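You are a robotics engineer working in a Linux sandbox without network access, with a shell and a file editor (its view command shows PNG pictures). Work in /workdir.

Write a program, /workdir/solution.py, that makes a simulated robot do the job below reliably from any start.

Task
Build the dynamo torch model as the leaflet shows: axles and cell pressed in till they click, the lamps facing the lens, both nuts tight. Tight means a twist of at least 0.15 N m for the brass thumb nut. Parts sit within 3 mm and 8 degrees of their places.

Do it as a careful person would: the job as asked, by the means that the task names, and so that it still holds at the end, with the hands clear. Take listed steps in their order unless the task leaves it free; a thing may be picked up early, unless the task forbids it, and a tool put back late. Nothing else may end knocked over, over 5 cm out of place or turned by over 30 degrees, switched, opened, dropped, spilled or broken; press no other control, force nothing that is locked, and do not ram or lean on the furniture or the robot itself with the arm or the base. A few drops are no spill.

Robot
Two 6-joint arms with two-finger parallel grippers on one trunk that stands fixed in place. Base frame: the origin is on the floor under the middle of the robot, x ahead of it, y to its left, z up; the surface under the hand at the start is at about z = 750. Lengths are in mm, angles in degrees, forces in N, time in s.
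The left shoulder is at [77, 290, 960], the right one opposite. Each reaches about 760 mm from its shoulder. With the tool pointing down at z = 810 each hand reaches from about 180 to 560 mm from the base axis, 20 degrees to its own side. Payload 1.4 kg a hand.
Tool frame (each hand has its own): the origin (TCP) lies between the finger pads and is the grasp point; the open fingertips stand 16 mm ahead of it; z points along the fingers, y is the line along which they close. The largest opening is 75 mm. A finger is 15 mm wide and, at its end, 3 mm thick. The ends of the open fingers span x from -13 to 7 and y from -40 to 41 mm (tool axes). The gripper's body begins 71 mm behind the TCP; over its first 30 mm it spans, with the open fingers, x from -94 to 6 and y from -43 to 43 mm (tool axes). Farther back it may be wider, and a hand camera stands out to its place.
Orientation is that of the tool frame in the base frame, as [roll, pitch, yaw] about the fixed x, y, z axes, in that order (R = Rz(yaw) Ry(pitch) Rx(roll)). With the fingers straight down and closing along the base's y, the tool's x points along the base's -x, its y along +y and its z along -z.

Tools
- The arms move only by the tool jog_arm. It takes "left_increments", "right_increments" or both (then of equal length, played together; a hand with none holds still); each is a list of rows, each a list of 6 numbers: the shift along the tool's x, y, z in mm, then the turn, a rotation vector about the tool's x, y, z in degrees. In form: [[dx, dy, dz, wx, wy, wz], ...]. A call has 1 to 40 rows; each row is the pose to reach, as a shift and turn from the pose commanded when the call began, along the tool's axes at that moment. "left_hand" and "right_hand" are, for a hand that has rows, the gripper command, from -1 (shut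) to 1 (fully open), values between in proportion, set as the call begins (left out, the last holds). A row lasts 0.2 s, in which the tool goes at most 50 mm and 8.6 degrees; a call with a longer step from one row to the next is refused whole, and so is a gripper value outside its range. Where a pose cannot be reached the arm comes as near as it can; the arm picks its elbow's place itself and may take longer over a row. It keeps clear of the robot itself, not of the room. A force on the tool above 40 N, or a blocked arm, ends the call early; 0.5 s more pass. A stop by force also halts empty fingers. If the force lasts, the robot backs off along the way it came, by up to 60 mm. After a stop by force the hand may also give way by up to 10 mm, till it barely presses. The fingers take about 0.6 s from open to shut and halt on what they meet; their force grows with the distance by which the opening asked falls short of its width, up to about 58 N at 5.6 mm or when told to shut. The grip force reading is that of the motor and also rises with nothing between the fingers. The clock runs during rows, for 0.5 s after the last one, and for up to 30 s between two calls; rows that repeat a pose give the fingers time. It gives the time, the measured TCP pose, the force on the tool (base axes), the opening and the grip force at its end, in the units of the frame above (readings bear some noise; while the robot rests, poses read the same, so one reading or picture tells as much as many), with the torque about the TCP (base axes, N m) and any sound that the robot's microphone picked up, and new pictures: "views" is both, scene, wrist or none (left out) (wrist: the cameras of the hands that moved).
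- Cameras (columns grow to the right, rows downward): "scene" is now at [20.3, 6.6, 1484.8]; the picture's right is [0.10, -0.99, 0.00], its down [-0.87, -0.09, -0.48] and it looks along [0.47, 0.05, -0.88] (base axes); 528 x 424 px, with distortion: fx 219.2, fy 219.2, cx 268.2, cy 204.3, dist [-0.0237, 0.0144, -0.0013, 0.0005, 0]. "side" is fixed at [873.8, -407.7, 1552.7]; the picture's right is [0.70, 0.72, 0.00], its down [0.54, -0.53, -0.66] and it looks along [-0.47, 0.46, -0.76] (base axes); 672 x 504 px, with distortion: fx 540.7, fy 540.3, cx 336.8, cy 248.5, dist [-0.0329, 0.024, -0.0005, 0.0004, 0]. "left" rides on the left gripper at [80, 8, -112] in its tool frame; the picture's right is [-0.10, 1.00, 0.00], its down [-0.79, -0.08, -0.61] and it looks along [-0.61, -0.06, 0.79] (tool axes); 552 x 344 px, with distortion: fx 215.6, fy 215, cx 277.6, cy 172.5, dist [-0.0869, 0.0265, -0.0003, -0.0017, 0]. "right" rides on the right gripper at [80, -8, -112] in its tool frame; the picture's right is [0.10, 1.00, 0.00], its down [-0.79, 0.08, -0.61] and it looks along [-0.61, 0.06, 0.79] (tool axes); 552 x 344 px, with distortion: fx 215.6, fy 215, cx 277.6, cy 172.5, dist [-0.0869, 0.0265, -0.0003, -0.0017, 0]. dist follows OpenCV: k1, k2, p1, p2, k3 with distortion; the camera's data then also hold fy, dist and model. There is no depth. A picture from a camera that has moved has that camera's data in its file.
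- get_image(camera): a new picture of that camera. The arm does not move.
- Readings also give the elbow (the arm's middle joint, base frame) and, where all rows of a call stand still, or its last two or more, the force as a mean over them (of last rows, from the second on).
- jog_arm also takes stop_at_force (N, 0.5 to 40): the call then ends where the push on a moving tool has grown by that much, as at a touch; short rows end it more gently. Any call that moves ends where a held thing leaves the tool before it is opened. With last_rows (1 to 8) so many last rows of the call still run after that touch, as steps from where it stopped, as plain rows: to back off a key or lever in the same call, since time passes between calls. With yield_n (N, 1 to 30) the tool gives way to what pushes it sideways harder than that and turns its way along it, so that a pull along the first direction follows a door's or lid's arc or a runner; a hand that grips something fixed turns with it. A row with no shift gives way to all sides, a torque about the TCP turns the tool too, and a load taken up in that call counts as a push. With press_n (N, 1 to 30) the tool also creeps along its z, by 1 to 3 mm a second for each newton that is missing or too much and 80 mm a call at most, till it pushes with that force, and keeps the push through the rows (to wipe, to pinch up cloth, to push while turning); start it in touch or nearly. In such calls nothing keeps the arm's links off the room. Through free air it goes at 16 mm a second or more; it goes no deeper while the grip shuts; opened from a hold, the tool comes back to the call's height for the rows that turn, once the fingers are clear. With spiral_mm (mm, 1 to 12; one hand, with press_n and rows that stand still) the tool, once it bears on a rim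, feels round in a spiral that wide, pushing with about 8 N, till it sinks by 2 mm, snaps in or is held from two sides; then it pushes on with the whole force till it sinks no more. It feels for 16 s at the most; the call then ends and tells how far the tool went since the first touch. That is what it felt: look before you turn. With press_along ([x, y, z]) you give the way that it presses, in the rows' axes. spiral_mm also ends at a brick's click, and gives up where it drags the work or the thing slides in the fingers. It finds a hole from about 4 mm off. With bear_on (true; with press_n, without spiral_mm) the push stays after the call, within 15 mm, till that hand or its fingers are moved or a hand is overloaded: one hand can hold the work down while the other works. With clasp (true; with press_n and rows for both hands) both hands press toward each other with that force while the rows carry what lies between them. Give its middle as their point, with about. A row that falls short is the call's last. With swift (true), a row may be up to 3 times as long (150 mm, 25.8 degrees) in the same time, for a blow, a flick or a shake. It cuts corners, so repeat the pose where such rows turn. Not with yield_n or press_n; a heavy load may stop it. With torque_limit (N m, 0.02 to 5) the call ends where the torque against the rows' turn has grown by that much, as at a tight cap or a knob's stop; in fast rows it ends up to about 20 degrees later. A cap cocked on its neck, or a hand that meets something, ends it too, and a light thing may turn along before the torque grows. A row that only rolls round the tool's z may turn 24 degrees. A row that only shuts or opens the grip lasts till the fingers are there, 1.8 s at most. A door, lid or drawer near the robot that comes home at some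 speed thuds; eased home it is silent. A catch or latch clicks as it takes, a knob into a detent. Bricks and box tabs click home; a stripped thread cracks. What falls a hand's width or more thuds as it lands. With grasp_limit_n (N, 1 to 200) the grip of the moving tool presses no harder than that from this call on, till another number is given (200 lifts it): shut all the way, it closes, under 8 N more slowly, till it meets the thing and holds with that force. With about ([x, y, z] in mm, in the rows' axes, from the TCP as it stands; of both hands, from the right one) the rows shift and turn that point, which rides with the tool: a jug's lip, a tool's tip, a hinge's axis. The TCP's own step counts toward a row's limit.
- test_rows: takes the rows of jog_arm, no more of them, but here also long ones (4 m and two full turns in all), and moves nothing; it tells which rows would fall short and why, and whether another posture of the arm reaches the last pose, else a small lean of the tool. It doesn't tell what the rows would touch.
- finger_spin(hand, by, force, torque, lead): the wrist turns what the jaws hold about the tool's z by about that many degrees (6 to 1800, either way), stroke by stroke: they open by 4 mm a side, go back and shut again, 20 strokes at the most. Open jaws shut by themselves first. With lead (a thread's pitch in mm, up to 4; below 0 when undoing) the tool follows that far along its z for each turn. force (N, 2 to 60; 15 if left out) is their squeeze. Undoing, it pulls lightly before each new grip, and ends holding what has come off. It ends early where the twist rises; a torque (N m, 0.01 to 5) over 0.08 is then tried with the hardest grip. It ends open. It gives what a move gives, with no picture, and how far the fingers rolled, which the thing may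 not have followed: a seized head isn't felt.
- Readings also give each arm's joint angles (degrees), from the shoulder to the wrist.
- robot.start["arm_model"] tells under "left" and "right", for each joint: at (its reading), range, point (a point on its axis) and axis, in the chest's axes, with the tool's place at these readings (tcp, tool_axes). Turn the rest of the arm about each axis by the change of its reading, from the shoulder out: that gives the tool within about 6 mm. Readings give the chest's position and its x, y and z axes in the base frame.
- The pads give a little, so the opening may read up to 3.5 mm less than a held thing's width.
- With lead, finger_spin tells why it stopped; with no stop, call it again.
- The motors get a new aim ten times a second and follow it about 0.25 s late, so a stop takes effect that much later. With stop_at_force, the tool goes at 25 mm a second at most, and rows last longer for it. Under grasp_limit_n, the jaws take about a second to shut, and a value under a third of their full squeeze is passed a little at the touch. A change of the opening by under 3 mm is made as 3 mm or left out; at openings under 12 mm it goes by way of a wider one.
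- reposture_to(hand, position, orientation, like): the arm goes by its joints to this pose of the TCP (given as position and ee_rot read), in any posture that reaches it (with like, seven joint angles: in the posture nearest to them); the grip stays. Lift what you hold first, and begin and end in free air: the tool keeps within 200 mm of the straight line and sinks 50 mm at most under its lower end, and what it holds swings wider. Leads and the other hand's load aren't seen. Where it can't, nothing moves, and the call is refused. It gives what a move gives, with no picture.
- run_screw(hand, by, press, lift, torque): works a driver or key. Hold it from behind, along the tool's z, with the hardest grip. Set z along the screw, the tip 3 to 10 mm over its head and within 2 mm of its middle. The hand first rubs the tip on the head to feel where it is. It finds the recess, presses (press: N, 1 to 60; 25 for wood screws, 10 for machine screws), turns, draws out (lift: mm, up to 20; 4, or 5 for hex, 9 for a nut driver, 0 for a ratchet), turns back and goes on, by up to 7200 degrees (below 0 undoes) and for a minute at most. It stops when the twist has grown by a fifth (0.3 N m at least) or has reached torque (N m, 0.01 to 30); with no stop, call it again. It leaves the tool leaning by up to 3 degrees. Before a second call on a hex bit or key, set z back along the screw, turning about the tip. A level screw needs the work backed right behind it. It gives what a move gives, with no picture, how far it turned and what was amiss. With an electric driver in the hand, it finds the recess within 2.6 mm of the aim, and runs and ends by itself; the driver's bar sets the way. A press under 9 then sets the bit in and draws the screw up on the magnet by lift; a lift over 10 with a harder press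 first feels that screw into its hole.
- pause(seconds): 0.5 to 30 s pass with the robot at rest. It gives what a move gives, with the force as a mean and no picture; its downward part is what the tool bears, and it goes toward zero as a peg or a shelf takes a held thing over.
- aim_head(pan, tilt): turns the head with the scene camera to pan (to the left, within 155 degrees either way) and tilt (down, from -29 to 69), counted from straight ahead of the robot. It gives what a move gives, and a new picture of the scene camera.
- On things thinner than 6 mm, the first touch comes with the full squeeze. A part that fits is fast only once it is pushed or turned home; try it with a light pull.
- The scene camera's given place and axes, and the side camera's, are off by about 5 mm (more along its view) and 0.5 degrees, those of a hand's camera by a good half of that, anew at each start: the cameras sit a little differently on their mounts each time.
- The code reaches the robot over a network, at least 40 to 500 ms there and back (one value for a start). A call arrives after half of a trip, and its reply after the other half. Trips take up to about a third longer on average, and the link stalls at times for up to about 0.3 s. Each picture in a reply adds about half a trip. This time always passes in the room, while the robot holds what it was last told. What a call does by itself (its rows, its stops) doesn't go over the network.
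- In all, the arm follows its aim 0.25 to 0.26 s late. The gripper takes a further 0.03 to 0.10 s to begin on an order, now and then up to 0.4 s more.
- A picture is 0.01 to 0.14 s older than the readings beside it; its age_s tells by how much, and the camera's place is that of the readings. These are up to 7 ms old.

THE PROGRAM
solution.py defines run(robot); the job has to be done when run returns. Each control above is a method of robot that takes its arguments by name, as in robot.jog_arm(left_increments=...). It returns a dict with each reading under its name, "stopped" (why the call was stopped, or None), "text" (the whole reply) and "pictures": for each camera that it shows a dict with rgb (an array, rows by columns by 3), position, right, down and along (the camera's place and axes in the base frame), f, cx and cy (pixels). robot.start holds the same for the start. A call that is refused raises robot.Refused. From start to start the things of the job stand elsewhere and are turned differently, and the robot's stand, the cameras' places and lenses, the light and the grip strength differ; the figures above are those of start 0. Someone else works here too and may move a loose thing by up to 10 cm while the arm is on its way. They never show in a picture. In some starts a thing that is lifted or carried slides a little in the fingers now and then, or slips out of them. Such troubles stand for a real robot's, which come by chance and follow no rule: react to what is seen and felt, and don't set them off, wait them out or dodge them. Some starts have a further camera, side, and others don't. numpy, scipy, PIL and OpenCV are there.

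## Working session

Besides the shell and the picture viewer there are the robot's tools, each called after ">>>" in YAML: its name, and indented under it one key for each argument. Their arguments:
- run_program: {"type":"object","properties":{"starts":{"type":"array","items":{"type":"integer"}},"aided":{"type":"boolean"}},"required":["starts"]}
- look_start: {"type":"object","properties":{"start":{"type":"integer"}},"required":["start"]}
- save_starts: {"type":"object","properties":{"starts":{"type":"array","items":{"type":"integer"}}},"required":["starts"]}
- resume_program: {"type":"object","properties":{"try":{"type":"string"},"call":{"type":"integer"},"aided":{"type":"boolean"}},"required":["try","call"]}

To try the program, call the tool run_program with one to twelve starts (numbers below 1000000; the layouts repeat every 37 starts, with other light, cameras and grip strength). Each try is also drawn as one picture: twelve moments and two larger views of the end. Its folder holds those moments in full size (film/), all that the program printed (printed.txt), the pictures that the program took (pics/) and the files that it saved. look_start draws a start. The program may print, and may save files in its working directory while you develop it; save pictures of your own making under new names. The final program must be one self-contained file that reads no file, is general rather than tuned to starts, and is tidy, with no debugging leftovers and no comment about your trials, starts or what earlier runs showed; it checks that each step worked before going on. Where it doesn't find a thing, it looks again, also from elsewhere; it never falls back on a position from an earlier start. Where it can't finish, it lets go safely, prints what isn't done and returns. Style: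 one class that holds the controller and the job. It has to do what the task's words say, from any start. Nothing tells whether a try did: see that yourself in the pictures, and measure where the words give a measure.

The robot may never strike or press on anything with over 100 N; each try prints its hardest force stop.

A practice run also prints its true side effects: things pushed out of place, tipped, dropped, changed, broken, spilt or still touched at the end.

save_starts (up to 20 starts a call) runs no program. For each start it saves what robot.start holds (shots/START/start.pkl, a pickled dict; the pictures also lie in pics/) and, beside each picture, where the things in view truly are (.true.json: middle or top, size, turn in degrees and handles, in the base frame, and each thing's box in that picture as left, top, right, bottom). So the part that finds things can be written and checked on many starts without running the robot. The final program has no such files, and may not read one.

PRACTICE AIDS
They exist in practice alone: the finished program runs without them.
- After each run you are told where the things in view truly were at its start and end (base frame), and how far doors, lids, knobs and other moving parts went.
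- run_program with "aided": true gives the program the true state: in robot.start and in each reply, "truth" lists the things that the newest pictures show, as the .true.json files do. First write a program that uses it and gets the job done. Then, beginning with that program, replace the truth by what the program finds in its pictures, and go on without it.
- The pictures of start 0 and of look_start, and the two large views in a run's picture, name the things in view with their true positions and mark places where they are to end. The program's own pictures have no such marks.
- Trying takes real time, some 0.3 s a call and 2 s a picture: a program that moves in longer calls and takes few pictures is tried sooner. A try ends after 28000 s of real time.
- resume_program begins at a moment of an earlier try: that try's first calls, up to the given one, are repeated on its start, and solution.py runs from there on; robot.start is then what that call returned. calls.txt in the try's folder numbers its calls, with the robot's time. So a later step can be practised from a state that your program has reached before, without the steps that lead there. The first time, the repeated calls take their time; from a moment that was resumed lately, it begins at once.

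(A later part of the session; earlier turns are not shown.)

```bash
cd /workdir && cat src/f_space.py src/g_parts.py src/g_plan.py
```

```text
# ---------------------------------------------------------------- the hand and the room that it needs

FINGERTIP = 16.0
FINGER_FACE = np.array([(7, 16), (-6, 16), (-25, -3), (-54, -33), (-95, -49), (-95, -70), (7, -70)], float)
MAP_CORNER, MAP_SIZE = np.array([0.0, -800.0]), (900, 1600)
TIGHT, ROOMY = (1.5, 3, 8, 38), (4, 8, 16, 48)


def finger_points(face, opening, swept=0.0):
    """Points on the sides of both fingers over (x, z) points of their face, and of their pads once they have shut."""
    thick = np.clip(0.168 * (7 - face[:, 0]) + 0.36 * (FINGERTIP - face[:, 1]) - 2.5, 3, 28)
    return np.array([np.c_[face[:, 0], side * (opening / 2 + 0 * thick + out), face[:, 1]]
                     for side in (-1, 1) for out in (0, thick, -swept / 2)[:2 + bool(swept)]])


def face_samples(spacing, z0, z1):
    """Points that cover a band of a finger's face."""
    points = []
    for z in np.linspace(z0, z1, int(np.ceil((z1 - z0) / spacing)) + 1):
        far = np.interp(z, FINGER_FACE[5:0:-1, 1], FINGER_FACE[5:0:-1, 0])
        points += [(x, z) for x in np.linspace(far, 7, int(np.ceil((7 - far) / spacing)) + 1)]
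    return np.array(points)


def box_points(*spans, spacing):
    """Points that cover the surface of a box."""
    axes = [np.linspace(low, high, int(np.ceil((high - low) / spacing)) + 1) for low, high in spans]
    points = np.stack(np.meshgrid(*axes), -1).reshape(-1, 3)
    return points[(points[:, :, None] == np.array(spans)).any((1, 2))]


TIP_SAMPLES, FINGER_SAMPLES = face_samples(6.5, -4, FINGERTIP), face_samples(11, -49, -10)
BODY_POINTS = np.vstack([box_points((-94, 6), (-43, 43), (-101, -71), spacing=30),
                         box_points((68, 92), (-20, 20), (-124, -100), spacing=24),
                         np.linspace((60, 0, -120), (0, 0, -140), 5)])


def hand_points(opening, load=(), swept=0.0):
    """Points of the hand in the tool's frame, grouped by the margin that they need: tips, fingers and load, body."""
    return [finger_points(TIP_SAMPLES, opening, swept).reshape(-1, 3),
            np.vstack([finger_points(FINGER_SAMPLES, opening, swept).reshape(-1, 3), np.reshape(load, (-1, 3))]),
            np.vstack([BODY_POINTS, finger_points(FINGER_FACE[-2:], opening).reshape(-1, 3)])]


def hand_mask(view, tool, opening):
    """The pixels of a wrist picture that the hand covers."""
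    mask = np.zeros(view.rgb.shape[:2], np.uint8)
    fingers = finger_points(np.delete(FINGER_FACE, 4, 0) * (1, 1), opening).reshape(2, -1, 3)
    palm = box_points((-94, 10), (-50, 50), (-80, -62), spacing=15)
    for points in (*fingers, palm):
        cv2.fillConvexPoly(mask, cv2.convexHull(np.round(project(view, carry(tool, points))).astype(np.int32)), 1)
    return cv2.dilate(mask, np.ones((5, 5), np.uint8)) > 0


def corners_of(solid, pose):
    return carry(pose, np.vstack([np.c_[solid.start, np.full(len(solid.start), z)]
                                  for z in (solid.low[2], solid.high[2])]))


def height_map(solids):
    """The height of what stands on each square millimetre, in tenths of a millimetre."""
    heights = np.full(MAP_SIZE[::-1], 10 * TABLE_TOP, np.int16)
    for corners, solid, pose in sorted(((corners_of(*s), *s) for s in solids), key=lambda item: item[0][:, 2].max()):
        flat_points = np.round((corners[:, :2] - MAP_CORNER) * 8).astype(np.int32)
        if abs(pose[2, 2]) > 0.99:
            loops = np.split(flat_points[:len(solid.start)], solid.breaks)
        else:
            loops = [cv2.convexHull(flat_points)]
        cv2.fillPoly(heights, loops, int(10 * corners[:, 2].max()), shift=3)
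    return {0: heights}


def height_at(maps, points, margin=0):
    """The greatest height within a margin of each point."""
    if margin not in maps:
        size = 2 * int(margin) + 1
        brush = cv2.getStructuringElement(cv2.MORPH_ELLIPSE if margin < 20 else cv2.MORPH_RECT, (size, size))
        maps[margin] = cv2.dilate(maps[0], brush)
    u = np.clip((points[..., 0] - (MAP_CORNER[0] - 0.5)).astype(np.int32), 0, MAP_SIZE[0] - 1)
    v = np.clip((points[..., 1] - (MAP_CORNER[1] - 0.5)).astype(np.int32), 0, MAP_SIZE[1] - 1)
    return maps[margin][v, u] * np.float32(0.1)


def clearance(maps, chain, poses, groups, margins):
    """How far the hand and wrist stay above everything at each pose, less their margins."""
    least = np.full(len(poses), np.inf)
    joints = forward(chain, backward(chain, poses))[1]
    wrist = np.stack([joints[:, 3], joints[:, 5], joints[:, 5] + 1.5 * (joints[:, 4] - joints[:, 5]),
                      poses[:, :3] @ (-44, 0, -120, 1)], 1)
    for group, margin, lift in zip(groups, margins, TIGHT):
        alive = np.flatnonzero(least > -10)
        for batch in np.array_split(alive, 1 + len(alive) // 1500):
            local = np.c_[group, np.ones(len(group))].astype(np.float32)
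            points = local @ poses[batch, :3].transpose(0, 2, 1).astype(np.float32)
            heights = height_at(maps, points, margin)
            beneath = (heights > STAND.high[2] - 8) & (points[..., 2] < STAND.low[2] - 15)
            heights[beneath] = height_at(maps, points[beneath] + OVERHANG * X, margin)
            least[batch] = np.minimum(least[batch], (points[..., 2] - heights).min(1) - lift)
    return np.minimum(least, (wrist[..., 2] - height_at(maps, wrist, margins[3])).min(1) - TIGHT[3])


# ---------------------------------------------------------------- finding parts

LEVELS = (5, 11, 19, 33)
GROUNDS = (TABLE, BOARD[0], CASE[0], CASE[1])


def tint(colours):
    """A colour's hue and saturation, whatever its brightness."""
    logs = np.log(np.asarray(colours, np.float32) + 15)
    return logs[..., ::2] - logs[..., 1:2]


def board_gain(views, board, case):
    """The gains that make a camera show the board in its standard colour."""
    grid = carry(board, make_grid((0, 0), (150, 360), 8))
    bare = (np.abs(carry(inverse(case), grid)[..., :2]) > (170, 95)).any(-1)
    seen = []
    for view in views:
        pixels = project(view, grid)
        shown = in_sight(view, pixels) & bare
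        if shown.sum() > 50:
            seen.append(np.percentile(sample(view, pixels)[shown] / view.gain, 75, axis=0))
    return (COLOURS["board"] / np.median(seen, axis=0)).astype(np.float32)


def strangeness(view, solids, by_hue):
    """At every other pixel: how unlike the bare ground it is (0 to 1), or NaN where a known thing covers it.

    By hue alone, the known things count as ground too.
    """
    rows, columns = view.rgb.shape[:2]
    pixels = np.stack(np.meshgrid(np.arange(0.5, columns, 2), np.arange(0.5, rows, 2)), -1)
    _, which, normal = cast(solids, view.pose[:3, 3], rays_of(view, pixels.reshape(-1, 2)))
    ground = np.nan_to_num(np.array([COLOURS[solid.colour] for solid, _ in solids], np.float32), nan=170)[which]
    bare = (normal[:, 2] > 0.9) & np.array([any(solid is g for g in GROUNDS) for solid, _ in solids])[which]
    ground, bare = ground.reshape(pixels.shape[:2] + (3,)), bare.reshape(pixels.shape[:2])
    colours, brush = sample(view, pixels), np.ones((3, 3), np.uint8)
    hue = (length(tint(colours) - tint(ground)) - np.maximum(0.08, 0.4 * length(tint(ground)))) / 0.12
    if by_hue:
        return np.where(in_sight(view, pixels, 0), cv2.erode(np.clip(hue / 2, 0, 1), brush), np.nan).astype(np.float32)
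    light = np.log((colours.sum(-1) + 30) / (ground.sum(-1) + 30))
    grain = cv2.morphologyEx(light, cv2.MORPH_GRADIENT, brush)
    strange = np.maximum.reduce([hue, (-light - 0.6) / 0.5, np.minimum((grain - 0.08) / 0.2, 0.8)])
    bare = cv2.erode((bare & in_sight(view, pixels, 0)).astype(np.uint8), brush) > 0
    return np.where(bare, np.clip(strange, 0, 1), np.nan).astype(np.float32)


def evidence(views, solids, grid, by_hue):
    """For points at several levels over a grid: how much all pictures agree on a thing there, and its colour."""
    points = np.concatenate([grid + Z * level for level in LEVELS])
    total, seen, colour = 0, 0.3, 0
    for view in views:
        pixels = project(view, points)
        strange = cv2.remap(strangeness(view, solids, by_hue), (pixels / 2 - 0.25).astype(np.float32), None,
                            cv2.INTER_NEAREST, borderValue=np.nan)
        weight = np.isfinite(strange) * np.minimum(280 / length(points - view.pose[:3, 3]), 1) ** 3
        strange = weight * np.nan_to_num(strange)
        total, seen, colour = total + strange, seen + weight, colour + strange[..., None] * sample(view, pixels)
    shape = (len(LEVELS),) + grid.shape[:2]
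    return (total / seen).reshape(shape), (colour / (total[..., None] + 1e-6)).reshape(shape + (3,))


def likeness(colours, name):
    """How much colours are like a named one (0 to 1)."""
    wanted = np.array(COLOURS["silver" if name == "steel" else name], np.float32)
    vivid = length(tint(wanted))
    hue = length(tint(colours) - tint(wanted)) / (0.15 + 0.35 * vivid + 0.1 * (name == "black"))
    light = np.log((colours.sum(-1) + 60) / (wanted.sum() + 60)) / (0.4 if name == "black" else 0.8)
    return np.exp(-(hue ** 2 + (np.maximum(light, 0) if name == "black" else light) ** 2) / 2)


def likely_places(kind, strange, colour, grid, count):
    """The places on a grid that look most like a kind of part; long streaks are edges and shadows."""
    cell = length(grid[1, 0, :2] - grid[0, 0, :2])
    merit = (strange ** 2 * likeness(colour, kind.colour)).max(0).astype(np.float32)
    streak, smooth = int((2 * kind.radius + 25) / cell), cv2.GaussianBlur(merit, None, 0.8)
    merit = smooth - np.maximum(*(cv2.morphologyEx(smooth, cv2.MORPH_OPEN, np.ones(size, np.uint8))
                                  for size in ((1, streak), (streak, 1))))
    merit = cv2.GaussianBlur(merit, None, min(0.4 * kind.radius, 0.5 * kind.radius ** 0.8 + 2) / cell)
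    places = []
    for _ in range(count):
        best = np.unravel_index(merit.argmax(), merit.shape)
        if merit[best] > 0.004:
            places.append(grid[best])
        merit[length(grid[..., :2] - grid[best][:2]) < 0.7 * kind.radius + 10] = 0
    return places


def settled(kind, axes, middles, ground):
    """The poses in which a part with these axes touches the ground, with its middle over each place."""
    offsets = (kind.points - kind.middle) @ axes.T
    points = middles[:, None] * (1, 1, 0) + offsets
    lift = (height_at(ground, points) - points[..., 2]).max(1)
    return frames(middles * (1, 1, 0) + lift[:, None] * Z - axes @ kind.middle, axes)


def attitudes(kind, place, ground):
    """The ways in which a part could rest at a place: flat, or leaning from the edge of what it lies on."""
    ring = np.c_[arc(0.8 * kind.radius, 0, 345, 24), np.zeros(24)]
    slope = height_at(ground, place + ring) @ ring / length(ring).sum()
    leans = [np.eye(3)]
    if 0.6 < length(slope) < 6 and kind.radius < 50:
        leans += [turn(np.cross(unit(slope), Z) * angle) for angle in (18, 34)]
    for axes in kind.attitudes:
        period = 180 if len(kind.twins + kind.lookalikes) > 2 else 360
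        for yaw in [0] if kind.round and abs(axes[2, 2]) > 0.9 else np.arange(0, period, 15 if kind.radius < 50 else 7.5):
            for lean in leans[:3 if kind.round and abs(axes[2, 2]) > 0.9 else 2]:
                yield lean @ turn(Z * yaw) @ axes


def colour_match(views, kind, pose, around):
    """How much the pictures show a part's own colours where it should be (0 to 1)."""
    own, match, count = placed(kind.shape, pose), 0.0, 1e-6
    points = carry(pose, kind.middle + (kind.points - kind.middle) * 0.85)[::1 + len(kind.points) // 80]
    for view in views:
        eye, pixels = view.pose[:3, 3], project(view, points)
        which = cast(own + list(around) + view.solids, eye, unit(points - eye))[1]
        colours = sample(view, pixels[None])[0]
        for number, (solid, _) in enumerate(own):
            shown = (which == number) & in_sight(view, pixels)
            match += 0.7 * shown.sum() if solid.colour == "steel" else likeness(colours[shown], solid.colour).sum()
            count += shown.sum()
    return match / count


def tooth_match(views, kind, pose):
    """How clearly the pictures show a pinion's smooth face and the teeth along its axis (-1 to 1)."""
    ring, radius = np.c_[arc(1, 0, 355, 72), np.zeros(72)], kind.holds[0].width / 2
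    rings = np.array([r * ring + share * kind.height * Z for r, share in ((7, 0), (7, 1), (radius, 0.3), (radius, 0.7))])
    rough, smooth = 0.3, 0.3
    for view in views:
        pixels, eye = project(view, carry(pose, rings)), unit(carry(inverse(pose), view.pose[:3, 3]) - kind.middle)
        light = np.log(sample(view, pixels).sum(-1) + 45)
        round_about, side = np.abs(light - np.roll(light, 2, 1)), (ring @ eye > 0.3) & in_sight(view, pixels[2:]).all(0)
        rough += round_about[2:, side].sum() / 2
        smooth += np.abs(light[2] - light[3])[side].sum()
        if abs(eye[2]) > 0.4 and in_sight(view, pixels[:2]).all():
            face = round_about[int(eye[2] > 0)]
            rough, smooth = rough + 0.04 * len(face) * abs(eye[2]), smooth + face.sum() * abs(eye[2])
    return (rough - smooth) / (rough + smooth)


def patch_match(views, kind, pose, around):
    """How well a part's silhouette covers the patch of its colour in the pictures, and no more (0 to 1)."""
    def vividness(colours):
        wanted, board = tint(COLOURS[kind.colour]), tint(COLOURS["board"])
        return np.clip(np.nan_to_num(tint(colours) - board) @ (wanted - board) / length(wanted - board) ** 2 * 2.5 - 0.6, 0, 1)

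    own, both, either = placed(kind.shape, pose), 0.0, 1e-6
    patch = kind.radius * make_grid((0, 0), (1.4, 1.4), 0.11).reshape(-1, 3)
    for view in views:
        solids = own + list(around) + view.solids
        eye, points = view.pose[:3, 3], carry(pose, kind.middle) + patch @ view.pose[:3, :3].T
        pixels, (reach, which, _) = project(view, points), cast(solids, eye, unit(points - eye))
        plain = vividness([COLOURS[solid.colour] for solid, _ in solids] + [COLOURS["table"]])[which] < 0.1
        inside, coloured = (which >= 0) & (which < len(own)), vividness(sample(view, pixels[None])[0])
        shown = in_sight(view, pixels) & (inside | plain & (reach > length(points - eye) - kind.radius))
        both, either = both + coloured[shown & inside].sum(), either + np.maximum(coloured, inside)[shown].sum()
    return both / either


def nearest_views(views, point, count):
    """The closest pictures of a point, from directions that differ."""
    around = point + 18 * np.array([X, -X, Y, -Y])
    left = [view for view in views if in_sight(view, project(view, around)).sum() >= 3
            and angle_between(point - view.pose[:3, 3], view.pose[:3, 2]) < 48
            and not blocked(STAND, np.eye(4), view.pose[None, :3, 3], point[None], 3).any()]
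    chosen = []
    while left and len(chosen) < count:
        def merit(view):
            sight = view.pose[:3, 3] - point
            return 3 * min([angle_between(sight, v.pose[:3, 3] - point) for v in chosen] + [30]) - length(sight)
        chosen.append(left.pop(int(np.argmax([merit(view) for view in left]))))
    return chosen


def near(solids, point, reach):
    """The solids that come within reach of a point."""
    def distance(solid, pose):
        local = carry(inverse(pose), point)
        return length(local - np.clip(local, solid.low, solid.high))

    return [item for item in solids if distance(*item) < reach]


def mark_evidence(views, kind, pose, around):
    """How surely the pictures show a part's marks where they should be (above 0), or their absence (below 0)."""
    total = 0.0
    for view in views:
        eye = view.pose[:3, 3]
        for mark in kind.marks:
            points = carry(pose, mark.points)
            sight, pixels = points - eye, project(view, points)
            facing = -unit(sight.mean(0)) @ pose[:3, :3] @ mark.normal
            if facing < 0.25 or not in_sight(view, pixels).all():
                continue
            if (cast(around, eye, unit(sight))[0] < length(sight) - 1).mean() < 0.1:
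                contrast = np.sqrt((np.abs(mark.weights @ np.log(sample(view, pixels[None])[0] + 15)) ** 2).mean())
                weight = min(1, 2.5 * (facing - 0.2)) * min(1, 240 / length(sight[0])) ** 3
                total += weight * np.clip(1.5 * (contrast / mark.contrast - 1), -1, 1)
    return total


def refine(views, kind, pose, around, spread=(4, 4, 2, 8, 8, 10), spans=(4, 3, 2, 2)):
    """Fits a part to the pictures and rates the fit; good pictures of the right part give a merit of about 1."""
    middle = frame(kind.middle)
    fit = fit_shape(views, rebased(kind.shape, inverse(middle)), pose @ middle, spread, around, spans)
    if kind.round:
        fit.pose = fit.pose @ flat(0, 0, 0, turn_of(inverse(fit.pose) @ pose)[2])
    fit.pose = fit.pose @ inverse(middle)
    match = colour_match(views, kind, fit.pose, around)
    fit.merit = (fit.share + 2 * fit.weakest) / 2.8 / kind.clarity * min(1, match / 0.55)
    fit.merit *= min(1, fit.count / (10 + 10 * min(len(views), 3)))
    if kind.toothed:
        fit.merit *= min(0.9 + 0.9 * tooth_match(views, kind, fit.pose), 1.15)
    return fit


def rested(kind, pose, ground):
    """The pose in which a part would lie flat on the ground, if it is near to one."""
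    up, middle = pose[2, :3], carry(pose, kind.middle)
    ups = np.array([side * axes[2] for axes in kind.attitudes for side in (1, -1)[:len(kind.twins + kind.lookalikes) - 1]])
    if kind.round:
        ups = np.c_[length(ups[:, :2])[:, None] * unit(up[:2]), ups[:, 2]]
    tilts = np.cross(ups @ pose[:3, :3].T, Z)
    best = np.argmax(ups @ up)
    level = settled(kind, turn(unit(tilts[best]) * angle_between(ups[best], up)) @ pose[:3, :3], middle[None], ground)[0]
    floating = carry(level, kind.points)[:, 2].min() - height_at(ground, middle) > 1
    if angle_between(ups[best], up) < 14 and abs(carry(level, kind.middle)[2] - middle[2]) < 4.5 and not floating:
        return level


def measure(views, kind, pose, around, ground):
    """The fit of a part, lying flat if the pictures allow it, and the way round that its marks show.

    Its rank tells it from other fits to the same pictures.
    """
    fit = refine(views, kind, pose, around, spans=(4, 3, 2, 2) if kind.radius < 50 else (6, 4, 3, 2, 2))
    level = rested(kind, fit.pose, ground)
    flat_fit = level is not None and refine(views, kind, level, around, (3, 3, 0.4, 0.01, 0.01, 8), (3, 2, 2))
    if flat_fit and (flat_fit.merit > 0.78 * fit.merit or length(gap(level, fit.pose)[3:]) < 3):
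        fit = flat_fit
    fit.level, points = fit is flat_fit, carry(fit.pose, kind.points)
    sunk = (height_at(ground, points) - points[:, 2]).mean(where=points[:, 2] < points[:, 2].min() + 2)
    fit.merit *= np.clip(1.4 - sunk / 5, 0.4, 1)
    propped = not fit.level and np.ptp(height_at(ground, points)) < 1
    fit.rank = fit.merit + (3 * patch_match(views, kind, fit.pose, around) - 0.2 * propped if kind.stubby else 0)
    ways = sorted(((mark_evidence(views, kind, fit.pose @ other, around) + 0.2 * (fit.pose @ other)[2, 2], k)
                   for k, other in enumerate(kind.lookalikes)), reverse=True)
    fit.pose, fit.lead = fit.pose @ kind.lookalikes[ways[0][1]], ways[0][0] - ways[1][0] if kind.marks else np.inf
    return fit


def recognise(views, kind, place, solids, ground):
    """The best fit of a part that rests near a place."""
    views, around = nearest_views(views, place + 10 * Z, 3), near(solids, place, kind.radius + 90)
    middles, guesses = place + make_grid((0, 0), [7 + 0.4 * kind.radius] * 2, 2 + kind.radius / 25).reshape(-1, 3), []
    for axes in attitudes(kind, place, ground):
        poses = settled(kind, axes, middles, ground)
        pose = poses[len(poses) // 2]
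        scores = scan(views, kind.shape, pose, poses[:, :3, 3] - pose[:3, 3], around, 1.2 + kind.radius / 25)
        pose = poses[scores.argmax()]
        guesses.append((pose, scores.max() + (0.4 * tooth_match(views, kind, pose) if kind.toothed else 0),
                        4 * patch_match(views, kind, pose, around) if kind.stubby else 0))
    poses, edges, patches = map(np.array, zip(*guesses))
    best = np.union1d(np.argsort(-edges - patches)[:4], np.argsort(-edges)[:2])
    return max((measure(views, kind, pose, around, ground) for pose in poses[best]), key=lambda fit: fit.rank)


# ---------------------------------------------------------------- planning grips

HANDS = ("left", "right")
SPINS = frames(np.zeros(3), spin(Z, np.arange(0, 360, 15)))
JAW_ROOM, RELEASE_ROOM = 10.0, 8.0


def spaced(low, high, spacing):
    return np.linspace(low, high, 1 + int(np.ceil((high - low) / spacing)))


def inside_finger(points, margin):
    """Which points of the tool's frame lie within the outline of a finger's face."""
    far = np.interp(points[..., 2], FINGER_FACE[5:0:-1, 1], FINGER_FACE[5:0:-1, 0])
    return (points[..., 2] < FINGERTIP + margin) & (points[..., 0] < 7 + margin) & (points[..., 0] > far - 1.4 * margin)


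def grips_of(kind):
    """All sound ways to pinch a kind of part: the tool's poses in its frame, with their widths and merits."""
    if kind.grips is None:
        found = [grips_on(kind, hold, side, pitch) for hold in kind.holds for side in (0, 180)[:2 - kind.round]
                 for pitch in np.arange(-180, 180, 7.5)]
        kind.grips = Record(**{key: np.concatenate([vars(f)[key] for f in found]) for key in vars(found[0])})
    return kind.grips


def grips_on(kind, hold, side, pitch):
    def inner(low, high, spacing):
        inset = min(0.3 * (high - low), 5)
        return spaced(low + inset, high - inset, spacing)

    roll, x, z, depth = (values.ravel() for values in np.meshgrid(
        (0, -6, 6, -12, 12) if kind is COVER else 0, inner(*hold.across, 15), inner(*hold.heights, 8), (-1, 1, 3, 5.5, 9)))
    axes = turn(Z * side) @ spin(Y, pitch) @ spin(X, roll) @ DOWN
    poses = frames(np.c_[x, 0 * x, z] + axes[:, :, 2] * (depth - FINGERTIP)[:, None], axes)
    face = np.stack(np.meshgrid(spaced(*hold.across, 2), 0, spaced(*hold.heights, 1)), -1).reshape(-1, 3)
    face = face[::1 + len(face) // 300]
    local = (face - poses[:, None, :3, 3]) @ axes
    patch = (np.abs(local[..., 0]) < 6.5) & (local[..., 2] < FINGERTIP - 1) & (local[..., 2] > -12)
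    count = np.maximum(patch.sum(1), 1)
    middle = patch @ face / count[:, None]
    extent = np.sqrt(12 * (patch * length(face - middle[:, None]) ** 2).sum(1) / count)
    arm = length((middle - carry(inverse(hold.pose), kind.middle * (not kind.bore)))[:, :2])
    poses = hold.pose @ poses
    local = (kind.points - poses[:, None, :3, 3]) @ poses[:, :3, :3]
    aside = np.abs(local[..., 1]) - hold.width / 2
    clash = (inside_finger(local, 1.5) & (aside > 1.5) & (aside < 22 + JAW_ROOM)) | (local[..., 2] < -55)
    keep = (extent > 3.5) & ~clash.any(1)
    merit = hold.merit + np.minimum(extent, 16) / 10 + np.minimum(depth, 5) / 15 - arm / 60 - np.abs(roll) / 12
    return Record(poses=poses[keep], widths=np.full(keep.sum(), hold.width), merits=merit[keep])


def variants_of(kind, pose):
    """All poses that look the same as this one."""
    poses = pose @ np.array(kind.twins)
    if kind.round:
        level = heading(pose[2, :2]) if abs(pose[2, 2]) < 0.99 else 0.0
        poses = (pose @ flat(0, 0, 0, level) @ SPINS[:, None] @ np.array(kind.twins)).reshape(-1, 4, 4)
    return poses


def rate_grips(arm, maps, kind, variants, lift, seating, daring):
    """The merit of each grip on each variant of a part's pose; -inf where it is out of reach or has no room.

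    For seating, the hand should be more upright and opens less; daring is how many millimetres of its margin may be
    given up, and lets it roll farther to the side.
    """
    grips, (care, spare) = grips_of(kind), (2.2, RELEASE_ROOM) if seating else (1.0, JAW_ROOM)
    downward = -variants[:, 2, :3] @ grips.poses[:, :3, 2].T
    slanted = np.abs(variants[:, 2, :3] @ grips.poses[:, :3, 1].T)
    which, grip = np.nonzero((downward > 0.2) & (slanted < (0.26 if seating else min(0.26 + 0.25 * daring, 0.75))))
    tools = variants[which] @ grips.poses[grip]
    room = joint_room(arm.chain, arm.errors, tools)
    room[room > 2] = np.minimum(room[room > 2], joint_room(arm.chain, arm.errors, shifted(tools[room > 2], lift * Z)))
    clear = np.full(len(tools), -np.inf)
    for width in np.unique(grips.widths):
        chosen = (room > 2) & (grips.widths[grip] == width)
        if chosen.any():
            hand = hand_points(width + spare, swept=spare)
            clear[chosen] = clearance(maps, arm.chain, tools[chosen], hand, TIGHT)
    pitch = np.degrees(np.arccos(np.clip(downward[which, grip], -1, 1)))
    grazing = np.clip(0.75 - tools[:, 2, :3] @ unit(arm.mount[:3, 3]), 0, 0.6)
    merit = (np.minimum(room, 16) / 10 + np.minimum(clear, 4) / 6 + np.minimum(clear, 0) / 4 - care * (pitch / 50) ** 2
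             - 3 * slanted[which, grip] - 2 * grazing)
    merits = np.full(downward.shape, -np.inf)
    merits[which, grip] = np.where(clear > -daring, merit, -np.inf)
    return merits


def link(kind, start, end):
    """The best single move of a part between two rated poses: its hand, its grip and the poses that go with them."""
    merits = start.merits + grips_of(kind).merits + end.merits
    best = np.unravel_index(merits.argmax(), merits.shape)
    return Record(merit=merits[best], hand=HANDS[best[0]], index=best[1], start=start.variants[start.choices[best]],
                  end=end.variants[end.choices[best]])


def risk(merit):
    return 1.3 + np.exp((3.7 - merit) / 1.5)


def safest_way(kind, start, rests, seat, direct):
    """The least total risk from a start to a seat, and the resting places on the way; direct is the merit of none."""
    table = np.array([stop.merits.ravel() for stop in (start, *rests, seat)], np.float32)
    risks = risk(np.array([(table + row + np.tile(grips_of(kind).merits, 2)).max(1) for row in table]))
    risks[0, -1] = risks[-1, 0] = risk(direct)
    totals, before = dijkstra(np.minimum(risks, 1e6), indices=0, return_predecessors=True)
    way, stop = [], before[-1]
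    while stop > 0:
        way, stop = [rests[stop - 1]] + way, before[stop]
    return totals[-1], way


def longest_run(flags):
    """The first index and the length of the longest run of true values round a ring."""
    edges = np.flatnonzero(np.diff(np.r_[0, flags, flags, 0].astype(int)))
    firsts, counts = np.r_[edges[::2], 0], np.r_[edges[1::2] - edges[::2], 0]
    return firsts[counts.argmax()], counts.max()
```

```bash
cd /workdir && cat src/h_robot.py
```

```text
# ---------------------------------------------------------------- the controller and the job

ON_LEVEL = (10, 10, 0.01, 0.01, 0.01, 3)
SURE, DOUBTFUL = 0.8, 0.45
UP_WAY, SIDE_WAYS, ROUND_WAY = np.array([(0, 0, 1, 0, 0, 0), (1, 1, 0, 1, 1, 1), (0, 0, 0, 0, 0, 1)], float)
GUESSES = np.random.default_rng(1).normal(size=(900, 6)) * np.linspace(0.5, 1.8, 900)[:, None] * (1, 1, 1, 1, 1, 0.6)
HUB_POSTURE = np.array([0.0, 5.0, 100.0, 60.0, 90.0, 0.0])
STIFFNESS = np.radians([80, 80, 80, 10, 10, 10])
ROWS_PER_DEGREE = np.array([0.3, 0.3, 0.2, 0.125, 0.125, 0.125])
TIGHT_TWIST, AIMED_TWIST = 0.22, 0.33


class Setback(Exception):
    """A step did not work out; it may be tried again."""


class TorchBuilder:
    """Calibrates both arms on the case, finds the parts and fits them in the leaflet's order."""

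    def __init__(self, robot):
        self.robot, self.reply = robot, robot.start
        self.arms = {hand: self.make_arm(hand) for hand in HANDS}
        self.case = self.board = self.maps = self.sky = None
        self.clicked, self.case_lost, self.setbacks, self.dice = False, False, 0, np.random.default_rng(0)
        self.steps, self.parts = [make_step(*entry) for entry in LEAFLET], []

    def make_arm(self, hand):
        read = self.read(hand)
        return Record(chain=make_chain(self.robot.start, hand), errors=USUAL_ERRORS, slack=0.0, part=None,
                      lead=np.zeros(6), idle=np.zeros(6),
                      mount=inverse(read) @ make_view(self.robot.start["pictures"][hand]).pose,
                      side=1 if hand == "left" else -1, doubt=45.0, gain=np.ones(3, np.float32))

    # ------------------------------------------------------------ readings

    def read(self, hand):
        axes = Rotation.from_euler("xyz", self.reply[hand + "_ee_rot"], degrees=True).as_matrix()
        return frame(self.reply[hand + "_position"], axes)

    def angles(self, hand):
        return backward(self.arms[hand].chain, self.read(hand))

    def tool(self, hand):
        """The tool's true pose."""
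        arm = self.arms[hand]
        return true_tool(arm.chain, arm.errors, self.angles(hand), arm.slack)

    def opening(self, hand):
        return self.reply[hand + "_gripper_width"]

    def look(self, hand):
        """A new picture of a wrist camera, with its true pose."""
        arm = self.arms[hand]
        self.reply = {**self.reply, **self.robot.get_image(camera=hand)}
        view, tool = make_view(self.reply["pictures"][hand]), self.tool(hand)
        view.pose, view.gain = tool @ nudge(arm.mount, arm.errors[MOUNT]), arm.gain
        view.hidden = hand_mask(view, tool, self.opening(hand) + 3 * (arm.part is not None))
        view.solids = [] if arm.part is None else placed(arm.part.kind.shape, tool @ arm.part.grip)
        return view

    # ------------------------------------------------------------ the room

    def solids(self, without=None):
        """All that is known to be on the table."""
        found = placed(BOARD, self.board) + placed(CASE, self.case)
        for part in self.parts:
            if part is not without and part.pose is not None and part.hand is None:
                found += placed(part.kind.shape, part.pose)
        return found

    def furniture(self):
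        foot = foot_of(np.mean([arm.errors for arm in self.arms.values()], 0))
        return placed(CLUTTER, self.board) + placed([STAND], foot)

    def map_room(self, without=None):
        """Maps the height of things, and how high the hands must travel: what is missing could stand anywhere."""
        solids = self.solids(without) + self.furniture() + placed(COLUMNS, np.eye(4))
        unknown = placed([BLANKET] * bool(self.missing() or self.case_lost), shifted(self.board, 40 * self.case_lost * Z))
        self.maps, self.sky = height_map(solids), height_map(solids + unknown)
        tall = cv2.dilate((self.maps[0] > 10000).astype(np.uint8), np.ones((23, 23), np.uint8))
        self.maps[0][tall > 0] = 15000

    # ------------------------------------------------------------ moving

    def send(self, hand, path, **options):
        """One call that turns the motors' aims by as much as it takes from the present angles through a path.

        What the motors fall short by adds to the lead of their aims, which a stop takes away.
        """
        arm, before = self.arms[hand], self.angles(hand)
        aims = forward(arm.chain, np.vstack([before, path]) + arm.lead)[0]
        steps = inverse(aims[0]) @ aims[1:]
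        rows = np.c_[steps[:, :3, 3], turn_of(steps)]
        self.reply = self.robot.jog_arm(**{hand + "_increments": rows.round(3).tolist()}, **options)
        text, after, swings = self.reply["text"], self.angles(hand), np.array(path)[:, 0]
        self.clicked |= "snap" in text or "click" in text
        arm.lead = (backward(arm.chain, aims[-1]) - after) * (not self.reply["stopped"] and "out of reach" not in text)
        for swing in np.diff(np.r_[before[0], swings[np.abs(swings - swings[-1]) > 0.5], after[0]]):
            arm.slack = np.clip(arm.slack + swing / USUAL_ERRORS[PLAY], -1, 1)
        part = arm.part
        if part is not None and self.opening(hand) < part.width - 4:
            part.pose, part.hand, part.last, arm.part = None, None, self.tool(hand)[:3, 3], None
            raise Setback(f"the {part.kind.name} slipped out of the fingers")
        if self.reply["stopped"] and "torque_limit" not in options:
            raise Setback(f"the {hand} arm was stopped: {self.reply['stopped']}")

    def follow(self, hand, path, stride=30.0, **options):
        """Moves through a dense path of motor angles, in rows of even length."""
        chain, path = self.arms[hand].chain, np.vstack([self.angles(hand), path])
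        poses = forward(chain, path)[0]
        turns = length(turn_of(poses[1:, :3, :3] @ poses[:-1, :3, :3].transpose(0, 2, 1)))
        far = np.cumsum(np.maximum(length(np.diff(poses[:, :3, 3], axis=0)) / stride, turns / 7.5))
        marks = np.linspace(0, far[-1], int(far[-1]) + 2)[1:]
        aims = np.stack([np.interp(marks, np.r_[0, far], column) for column in path.T], 1)
        for rows in np.array_split(aims, 1 + len(aims) // 39):
            self.send(hand, [*rows, rows[-1]], **options)
            if self.reply["stopped"]:
                break
            if length(gap(forward(chain, rows[-1])[0], self.read(hand))[:3]) > 25:
                raise Setback(f"the {hand} arm fell short")

    def set_jaws(self, hand, opening):
        self.send(hand, [self.angles(hand)], **{hand + "_hand": float(np.clip(opening / 37.5 - 1, -1, 1))})

    def motors_for(self, hand, poses):
        """The motor angles for true poses close by."""
        arm = self.arms[hand]
        here = motor_angles(arm.chain, arm.errors, self.tool(hand))
        return self.angles(hand) + motor_angles(arm.chain, arm.errors, np.array(poses)) - here

    def glide(self, hand, goal, stride=10.0, **options):
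        """Goes straight to a true pose close by."""
        start = self.tool(hand)
        path = [nudge(start, share * gap(goal, start)) for share in np.linspace(0, 1, 7)[1:]]
        self.follow(hand, self.motors_for(hand, path), stride, **options)

    def load_points(self, hand):
        part = self.arms[hand].part
        return () if part is None else carry(part.grip, part.kind.points)

    def route(self, hand, goal, tries=0):
        """A path of motor angles to a true pose that rises just enough to clear everything, if there is one."""
        arm, start, groups = self.arms[hand], self.tool(hand), hand_points(self.opening(hand), self.load_points(hand))

        def headroom(angles):
            return clearance(self.sky, arm.chain, true_tool(arm.chain, arm.errors, angles), groups, ROOMY) - arm.doubt

        def exits(pose):
            """The ways straight up from a pose that end in free room, or else the highest one."""
            poses = shifted(pose, np.arange(0, 200, 5.0)[:, None] * Z)
            reachable = np.cumprod(np.r_[True, joint_room(arm.chain, arm.errors, poses[1:]) > 0.5]).sum()
            angles = motor_angles(arm.chain, arm.errors, poses[:reachable])
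            room = headroom(angles)
            free = np.flatnonzero(room > 7)[::4]
            return [(angles[:k + 1], room[k]) for k in (free if len(free) else [room.argmax()])]

        def line(*corners):
            return np.vstack([np.linspace(a, b, 2 + int(np.abs(b - a).max() / 1.5)) for a, b in zip(corners, corners[1:])])

        def detours(ends):
            """Corners on the way: none, postures with the hand drawn in, or random ones that are near those."""
            hubs, (low, high) = np.array([np.r_[end[0], HUB_POSTURE[1:]] for end in ends]), arm.chain.limits.T
            yield from ([], [hubs.mean(0)], hubs)
            while True:
                yield np.clip(ends + self.dice.random((2, 6)) * (hubs - ends) + self.dice.normal(0, 8, (2, 6)), low + 3, high - 3)

        pairs = sorted(((up, down) for up in exits(start) for down in exits(goal)), key=lambda p: len(p[0][0]) + len(p[1][0]))
        corners = [detours(np.array([up[-1], down[-1]])) for (up, _), (down, _) in pairs]
        for _ in range(3 + tries // len(pairs)):
            for ((up, first), (down, last)), between in zip(pairs, corners):
                across = line(up[-1], *next(between), down[-1])
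                climb = np.arange(len(across)) / (2 + self.setbacks)
                needed = np.minimum(first + climb, max(last, -5 - arm.doubt) + climb[::-1])
                if (headroom(across) > np.minimum(needed, 7) - 2).all():
                    return np.vstack([up, across, down[::-1]])

    def travel(self, hand, goal):
        """Goes to a true pose, over everything on the table."""
        path = self.route(hand, goal, 150)
        if path is None:
            raise Setback(f"no free way for the {hand} arm")
        self.follow(hand, path)
        self.arms[hand].idle = self.arms[hand].lead

    def visit(self, hand, poses):
        """Goes to the first of some poses that has a free way to it; returns its index."""
        for index, pose in enumerate(poses[:12]):
            path = self.route(hand, pose)
            if path is not None:
                self.follow(hand, path)
                return index

    def rise(self, hand, height, up=Z):
        """Goes straight up, as far as the joints allow."""
        arm = self.arms[hand]
        poses = shifted(self.tool(hand), np.linspace(0, height, 9)[1:, None] * up)
        reachable = np.cumprod(joint_room(arm.chain, arm.errors, poses) > 0.5).sum()
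        self.glide(hand, poses[max(reachable - 1, 0)])

    def turn_motors(self, hand, *changes, rows=1):
        """Turns the motors by small angles in one call; what the tool bears on keeps it from getting there."""
        path = [self.angles(hand)]
        for change in changes:
            count = int(np.clip(1 + np.abs(change) @ ROWS_PER_DEGREE, rows, 20))
            path += list(path[-1] + np.outer(np.arange(1, count + 1) / count, change))
        self.send(hand, path[1:])

    def change_for(self, hand, step):
        return self.motors_for(hand, [nudge(self.tool(hand), step)])[0] - self.angles(hand)

    def ease(self, hand, lift=0.0):
        """Takes back the commands that the tool could not follow, so that it bears on nothing; then lifts it."""
        arm = self.arms[hand]
        self.turn_motors(hand, -arm.lead, self.change_for(hand, lift * UP_WAY))
        arm.idle = np.zeros(6)

    def settle(self, hand, goal, aside=0.8, upward=1.0, tries=9):
        """Corrects the soft arm's aim till the fingertips, and what they hold, rest where they should."""
        points = np.vstack([hand_points(30)[0], np.reshape(self.load_points(hand), (-1, 3))])
        for count in range(tries):
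            miss = carry(goal, points) - carry(self.tool(hand), points)
            landed = self.reply[hand + "_wrist_force"][2] > 6 and miss[:, 2].mean() < 0
            if landed and miss[:, 2].mean() < -4:
                raise Setback(f"the {hand} hand has landed on something")
            if landed or length(miss / (aside, aside, upward)).max() < 1.2 + count / 8:
                break
            self.turn_motors(hand, self.change_for(hand, gap(goal, self.tool(hand))))
        self.note("settle", miss=gap(goal, self.tool(hand)), count=count)

    def park_pose(self, hand):
        side = self.arms[hand].side
        return frame((290, 500 * side, 1000), turn(Z * 40 * side) @ DOWN)

    def viewpoints(self, hand, target, distance):
        """Free and reachable tool poses from which the wrist camera sees a point ahead of the fingers."""
        arm = self.arms[hand]
        slants = (11, 21) if arm.part is None else (2, 10)
        yaw, pitch, roll, slant = (values.ravel() for values in np.meshgrid(
            np.arange(-120, 121, 15), np.arange(-25, 51, 12.5), (-30, -15, 0, 15, 30), slants))
        axes = spin(Z, yaw + heading(target - arm.chain.points[0])) @ spin(Y, -pitch) @ spin(X, roll) @ DOWN
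        poses = frames(target - (axes @ (arm.mount[:3, 3] + distance * spin(Y, -slant) @ Z)[..., None])[..., 0], axes)
        poses = poses[joint_room(arm.chain, arm.errors, poses) > 5]
        groups = hand_points(self.opening(hand), self.load_points(hand))
        return poses[clearance(self.sky, arm.chain, poses, groups, ROOMY) > 8 + arm.doubt]

    # ------------------------------------------------------------ getting to know the scene

    def overview(self):
        """Finds the case and the board with the head camera."""
        for pan, tilt in ((10, 62), (25, 55), (-10, 55)):
            view = make_view(self.robot.aim_head(pan=pan, tilt=tilt)["pictures"]["scene"])
            case = find_case([view], (), ON_LEVEL)
            board = find_board(view, placed(CASE, case.pose) + placed([STAND], np.eye(4)))
            self.note("overview", view=view, case=case, board=board)
            if min(case.share, board.share) > 0.25:
                return case.pose, board.pose
        raise Setback("the case was not found")

    def calibrate(self, hand):
        """Learns an arm's errors from pictures of the case, taken in postures that differ as much as they can."""
        arm, sightings, visited = self.arms[hand], [], []
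        for number in range(14):
            target = carry(self.case, ((0, -70, 70)[number % 3], 10, FLOOR))
            poses = self.viewpoints(hand, target, (310, 270, 230)[min(number // 3, 2)])
            eyes = unit(poses[:, :3] @ arm.mount[:, 3] - target)
            poses = poses[eyes[:, 2] > (0.85 if number < 2 else 0.65)]
            angles = motor_angles(arm.chain, arm.errors, poses)
            if visited:
                novelty = length((angles[:, None] - visited) * (1.5, 1.5, 1.5, 1, 1.3, 0.5)).min(1)
                merit = np.minimum(novelty, 25 + 10 * number) - 0.05 * length(angles - visited[-1])
            else:
                merit = -poses[:, 2, 2]
            self.visit(hand, poses[np.argsort(-merit)])
            visited.append(self.angles(hand))
            view, around, spread = self.look(hand), placed(BOARD[:1], self.board), (15, 15, 15, 4, 4, 4)
            fit = fit_shape([view], CASE, self.case, spread, around, (10, 8, 6, 4, 3, 2, 2))
            if fit.share < 0.6:
                fit = max(fit, find_case([view], around, spread), key=lambda f: f.share)
            self.note("calibrate", view=view, fit=fit)
            if fit.share > 0.5:
                sightings.append(Record(angles=visited[-1], slack=arm.slack, seen=inverse(view.pose) @ fit.pose,
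                                        place=self.case, view=view))
                arm.errors = fit_errors(arm.chain, arm.errors, arm.mount, sightings)
                arm.doubt = max(0, 40 - 8 * len(sightings))
        self.note("calibrated", hand=hand, sightings=sightings)
        if len(sightings) < 9 or np.median(length(sighting_misses(arm.chain, arm.errors, arm.mount, sightings))) > 1.5:
            raise Setback(f"the {hand} arm could not be calibrated")
        views = [sighting.view for sighting in sightings]
        for view, sighting in zip(views, sightings):
            tool = true_tool(arm.chain, arm.errors, sighting.angles, sighting.slack)
            view.pose = tool @ nudge(arm.mount, arm.errors[MOUNT])
        arm.gain = board_gain(views, self.board, self.case)
        for view in views:
            view.gain = arm.gain
        return views

    def look_at(self, hand, target, distance, earlier=(), faces=None, around=()):
        """A picture of a point, from a direction that adds to the earlier pictures and shows one of the faces."""
        arm = self.arms[hand]
        poses = self.viewpoints(hand, target, distance)
        eyes = poses[:, :3] @ arm.mount[:, 3]
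        free = ~blocked(*self.furniture()[-1], eyes, target[None], 12)[:, 0]
        if not free.any():
            return None
        poses, sights = poses[free], unit(eyes[free] - target)
        moves = np.abs(motor_angles(arm.chain, arm.errors, poses) - self.angles(hand)).max(1)
        merit = -0.5 * np.abs(np.degrees(np.arccos(sights[:, 2])) - 35) - 0.1 * moves
        merit -= 40 * np.isfinite(cast(around, target, sights)[0])
        if earlier:
            known = unit(np.array([view.pose[:3, 3] for view in earlier]) - target)
            merit += np.minimum(np.degrees(np.arccos(np.clip(sights @ known.T, -1, 1))).min(1), 50)
        if faces is not None:
            merit += 60 * np.minimum(np.abs(sights @ faces), 0.7)
        merit += self.dice.normal(size=len(merit)) * min(self.setbacks, 3) * 3
        return None if self.visit(hand, poses[np.argsort(-merit)]) is None else self.look(hand)

    def survey(self, hand, spots):
        """Pictures that show each of the spots from several directions, as far as the arm can."""
        arm, views, targets = self.arms[hand], [self.look(hand)], []
        for spot in spots:
            if not targets or length(np.array(targets) - spot).min() > 100:
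                targets.append(spot)
        poses = np.vstack([self.viewpoints(hand, target, 250)[::2] for target in targets])
        angles, cameras = motor_angles(arm.chain, arm.errors, poses), poses @ arm.mount
        sights = spots - cameras[:, None, :3, 3]
        local, lens = sights @ cameras[:, :3, :3], Record(**{**vars(views[0]), "pose": np.eye(4)})
        worth = (in_sight(lens, project(lens, local), 25) & (unit(local)[..., 2] > 0.72) & (unit(sights)[..., 2] < -0.65)
                 & ~blocked(*self.furniture()[-1], cameras[:, :3, 3], spots, 8)) * np.minimum(270 / length(sights), 1) ** 3
        need, sights = np.where(worth.sum(0) > 0, 3.0, 0), unit(sights)
        while len(poses) and len(views) < 20:
            gain = np.minimum(worth, need) @ need
            effort = 1 + np.abs(angles - self.angles(hand)).max(1) / 200 + self.dice.random(len(gain)) * self.setbacks / 4
            order = np.argsort(-gain / effort)
            reached = self.visit(hand, poses[order]) if gain[order[0]] > 2 + len(spots) / 30 else None
            if reached is None:
                break
            best = order[reached]
            views.append(self.look(hand))
            need = np.maximum(need - worth[best], 0)
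            worth = worth * np.where(worth[best] > 0.3, np.minimum(length(sights - sights[best]) / 0.5, 1), 1)
        return views

    def spots(self, hand):
        """Places where a part could lie, on a hand's side of the table."""
        grid = carry(self.board, make_grid((15, 8), (210, 437), 35).reshape(-1, 3))
        grid = grid[(carry(inverse(self.board), grid)[:, 1] * self.arms[hand].side > -20)]
        return np.c_[grid[:, :2], height_at(self.ground(), grid) + 8]

    def get_bearings(self):
        """Calibrates both arms while the case stands still, and returns pictures of the whole board."""
        for hand, arm in self.arms.items():
            self.follow(hand, np.linspace(self.angles(hand), backward(arm.chain, self.park_pose(hand)), 40))
        self.case, self.board = self.overview()
        self.parts = [Record(kind=step.kind, pose=None, last=None, step=None, hand=None, grip=None, way=None,
                             width=0.0, checked=True, inspected=False, level=True, certain=True, failures=0,
                             stations=[]) for step in self.steps]
        self.map_room()
        views = []
        for hand in HANDS:
            views += self.calibrate(hand) + self.survey(hand, self.spots(hand))
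            self.travel(hand, self.park_pose(hand))
        if length(gap(self.overview()[0], self.case)) > 2:
            raise Setback("the case was moved")
        self.board = fit_shape(views[::2], BOARD, self.board, ON_LEVEL, placed(CASE, self.case)).pose
        return views
```

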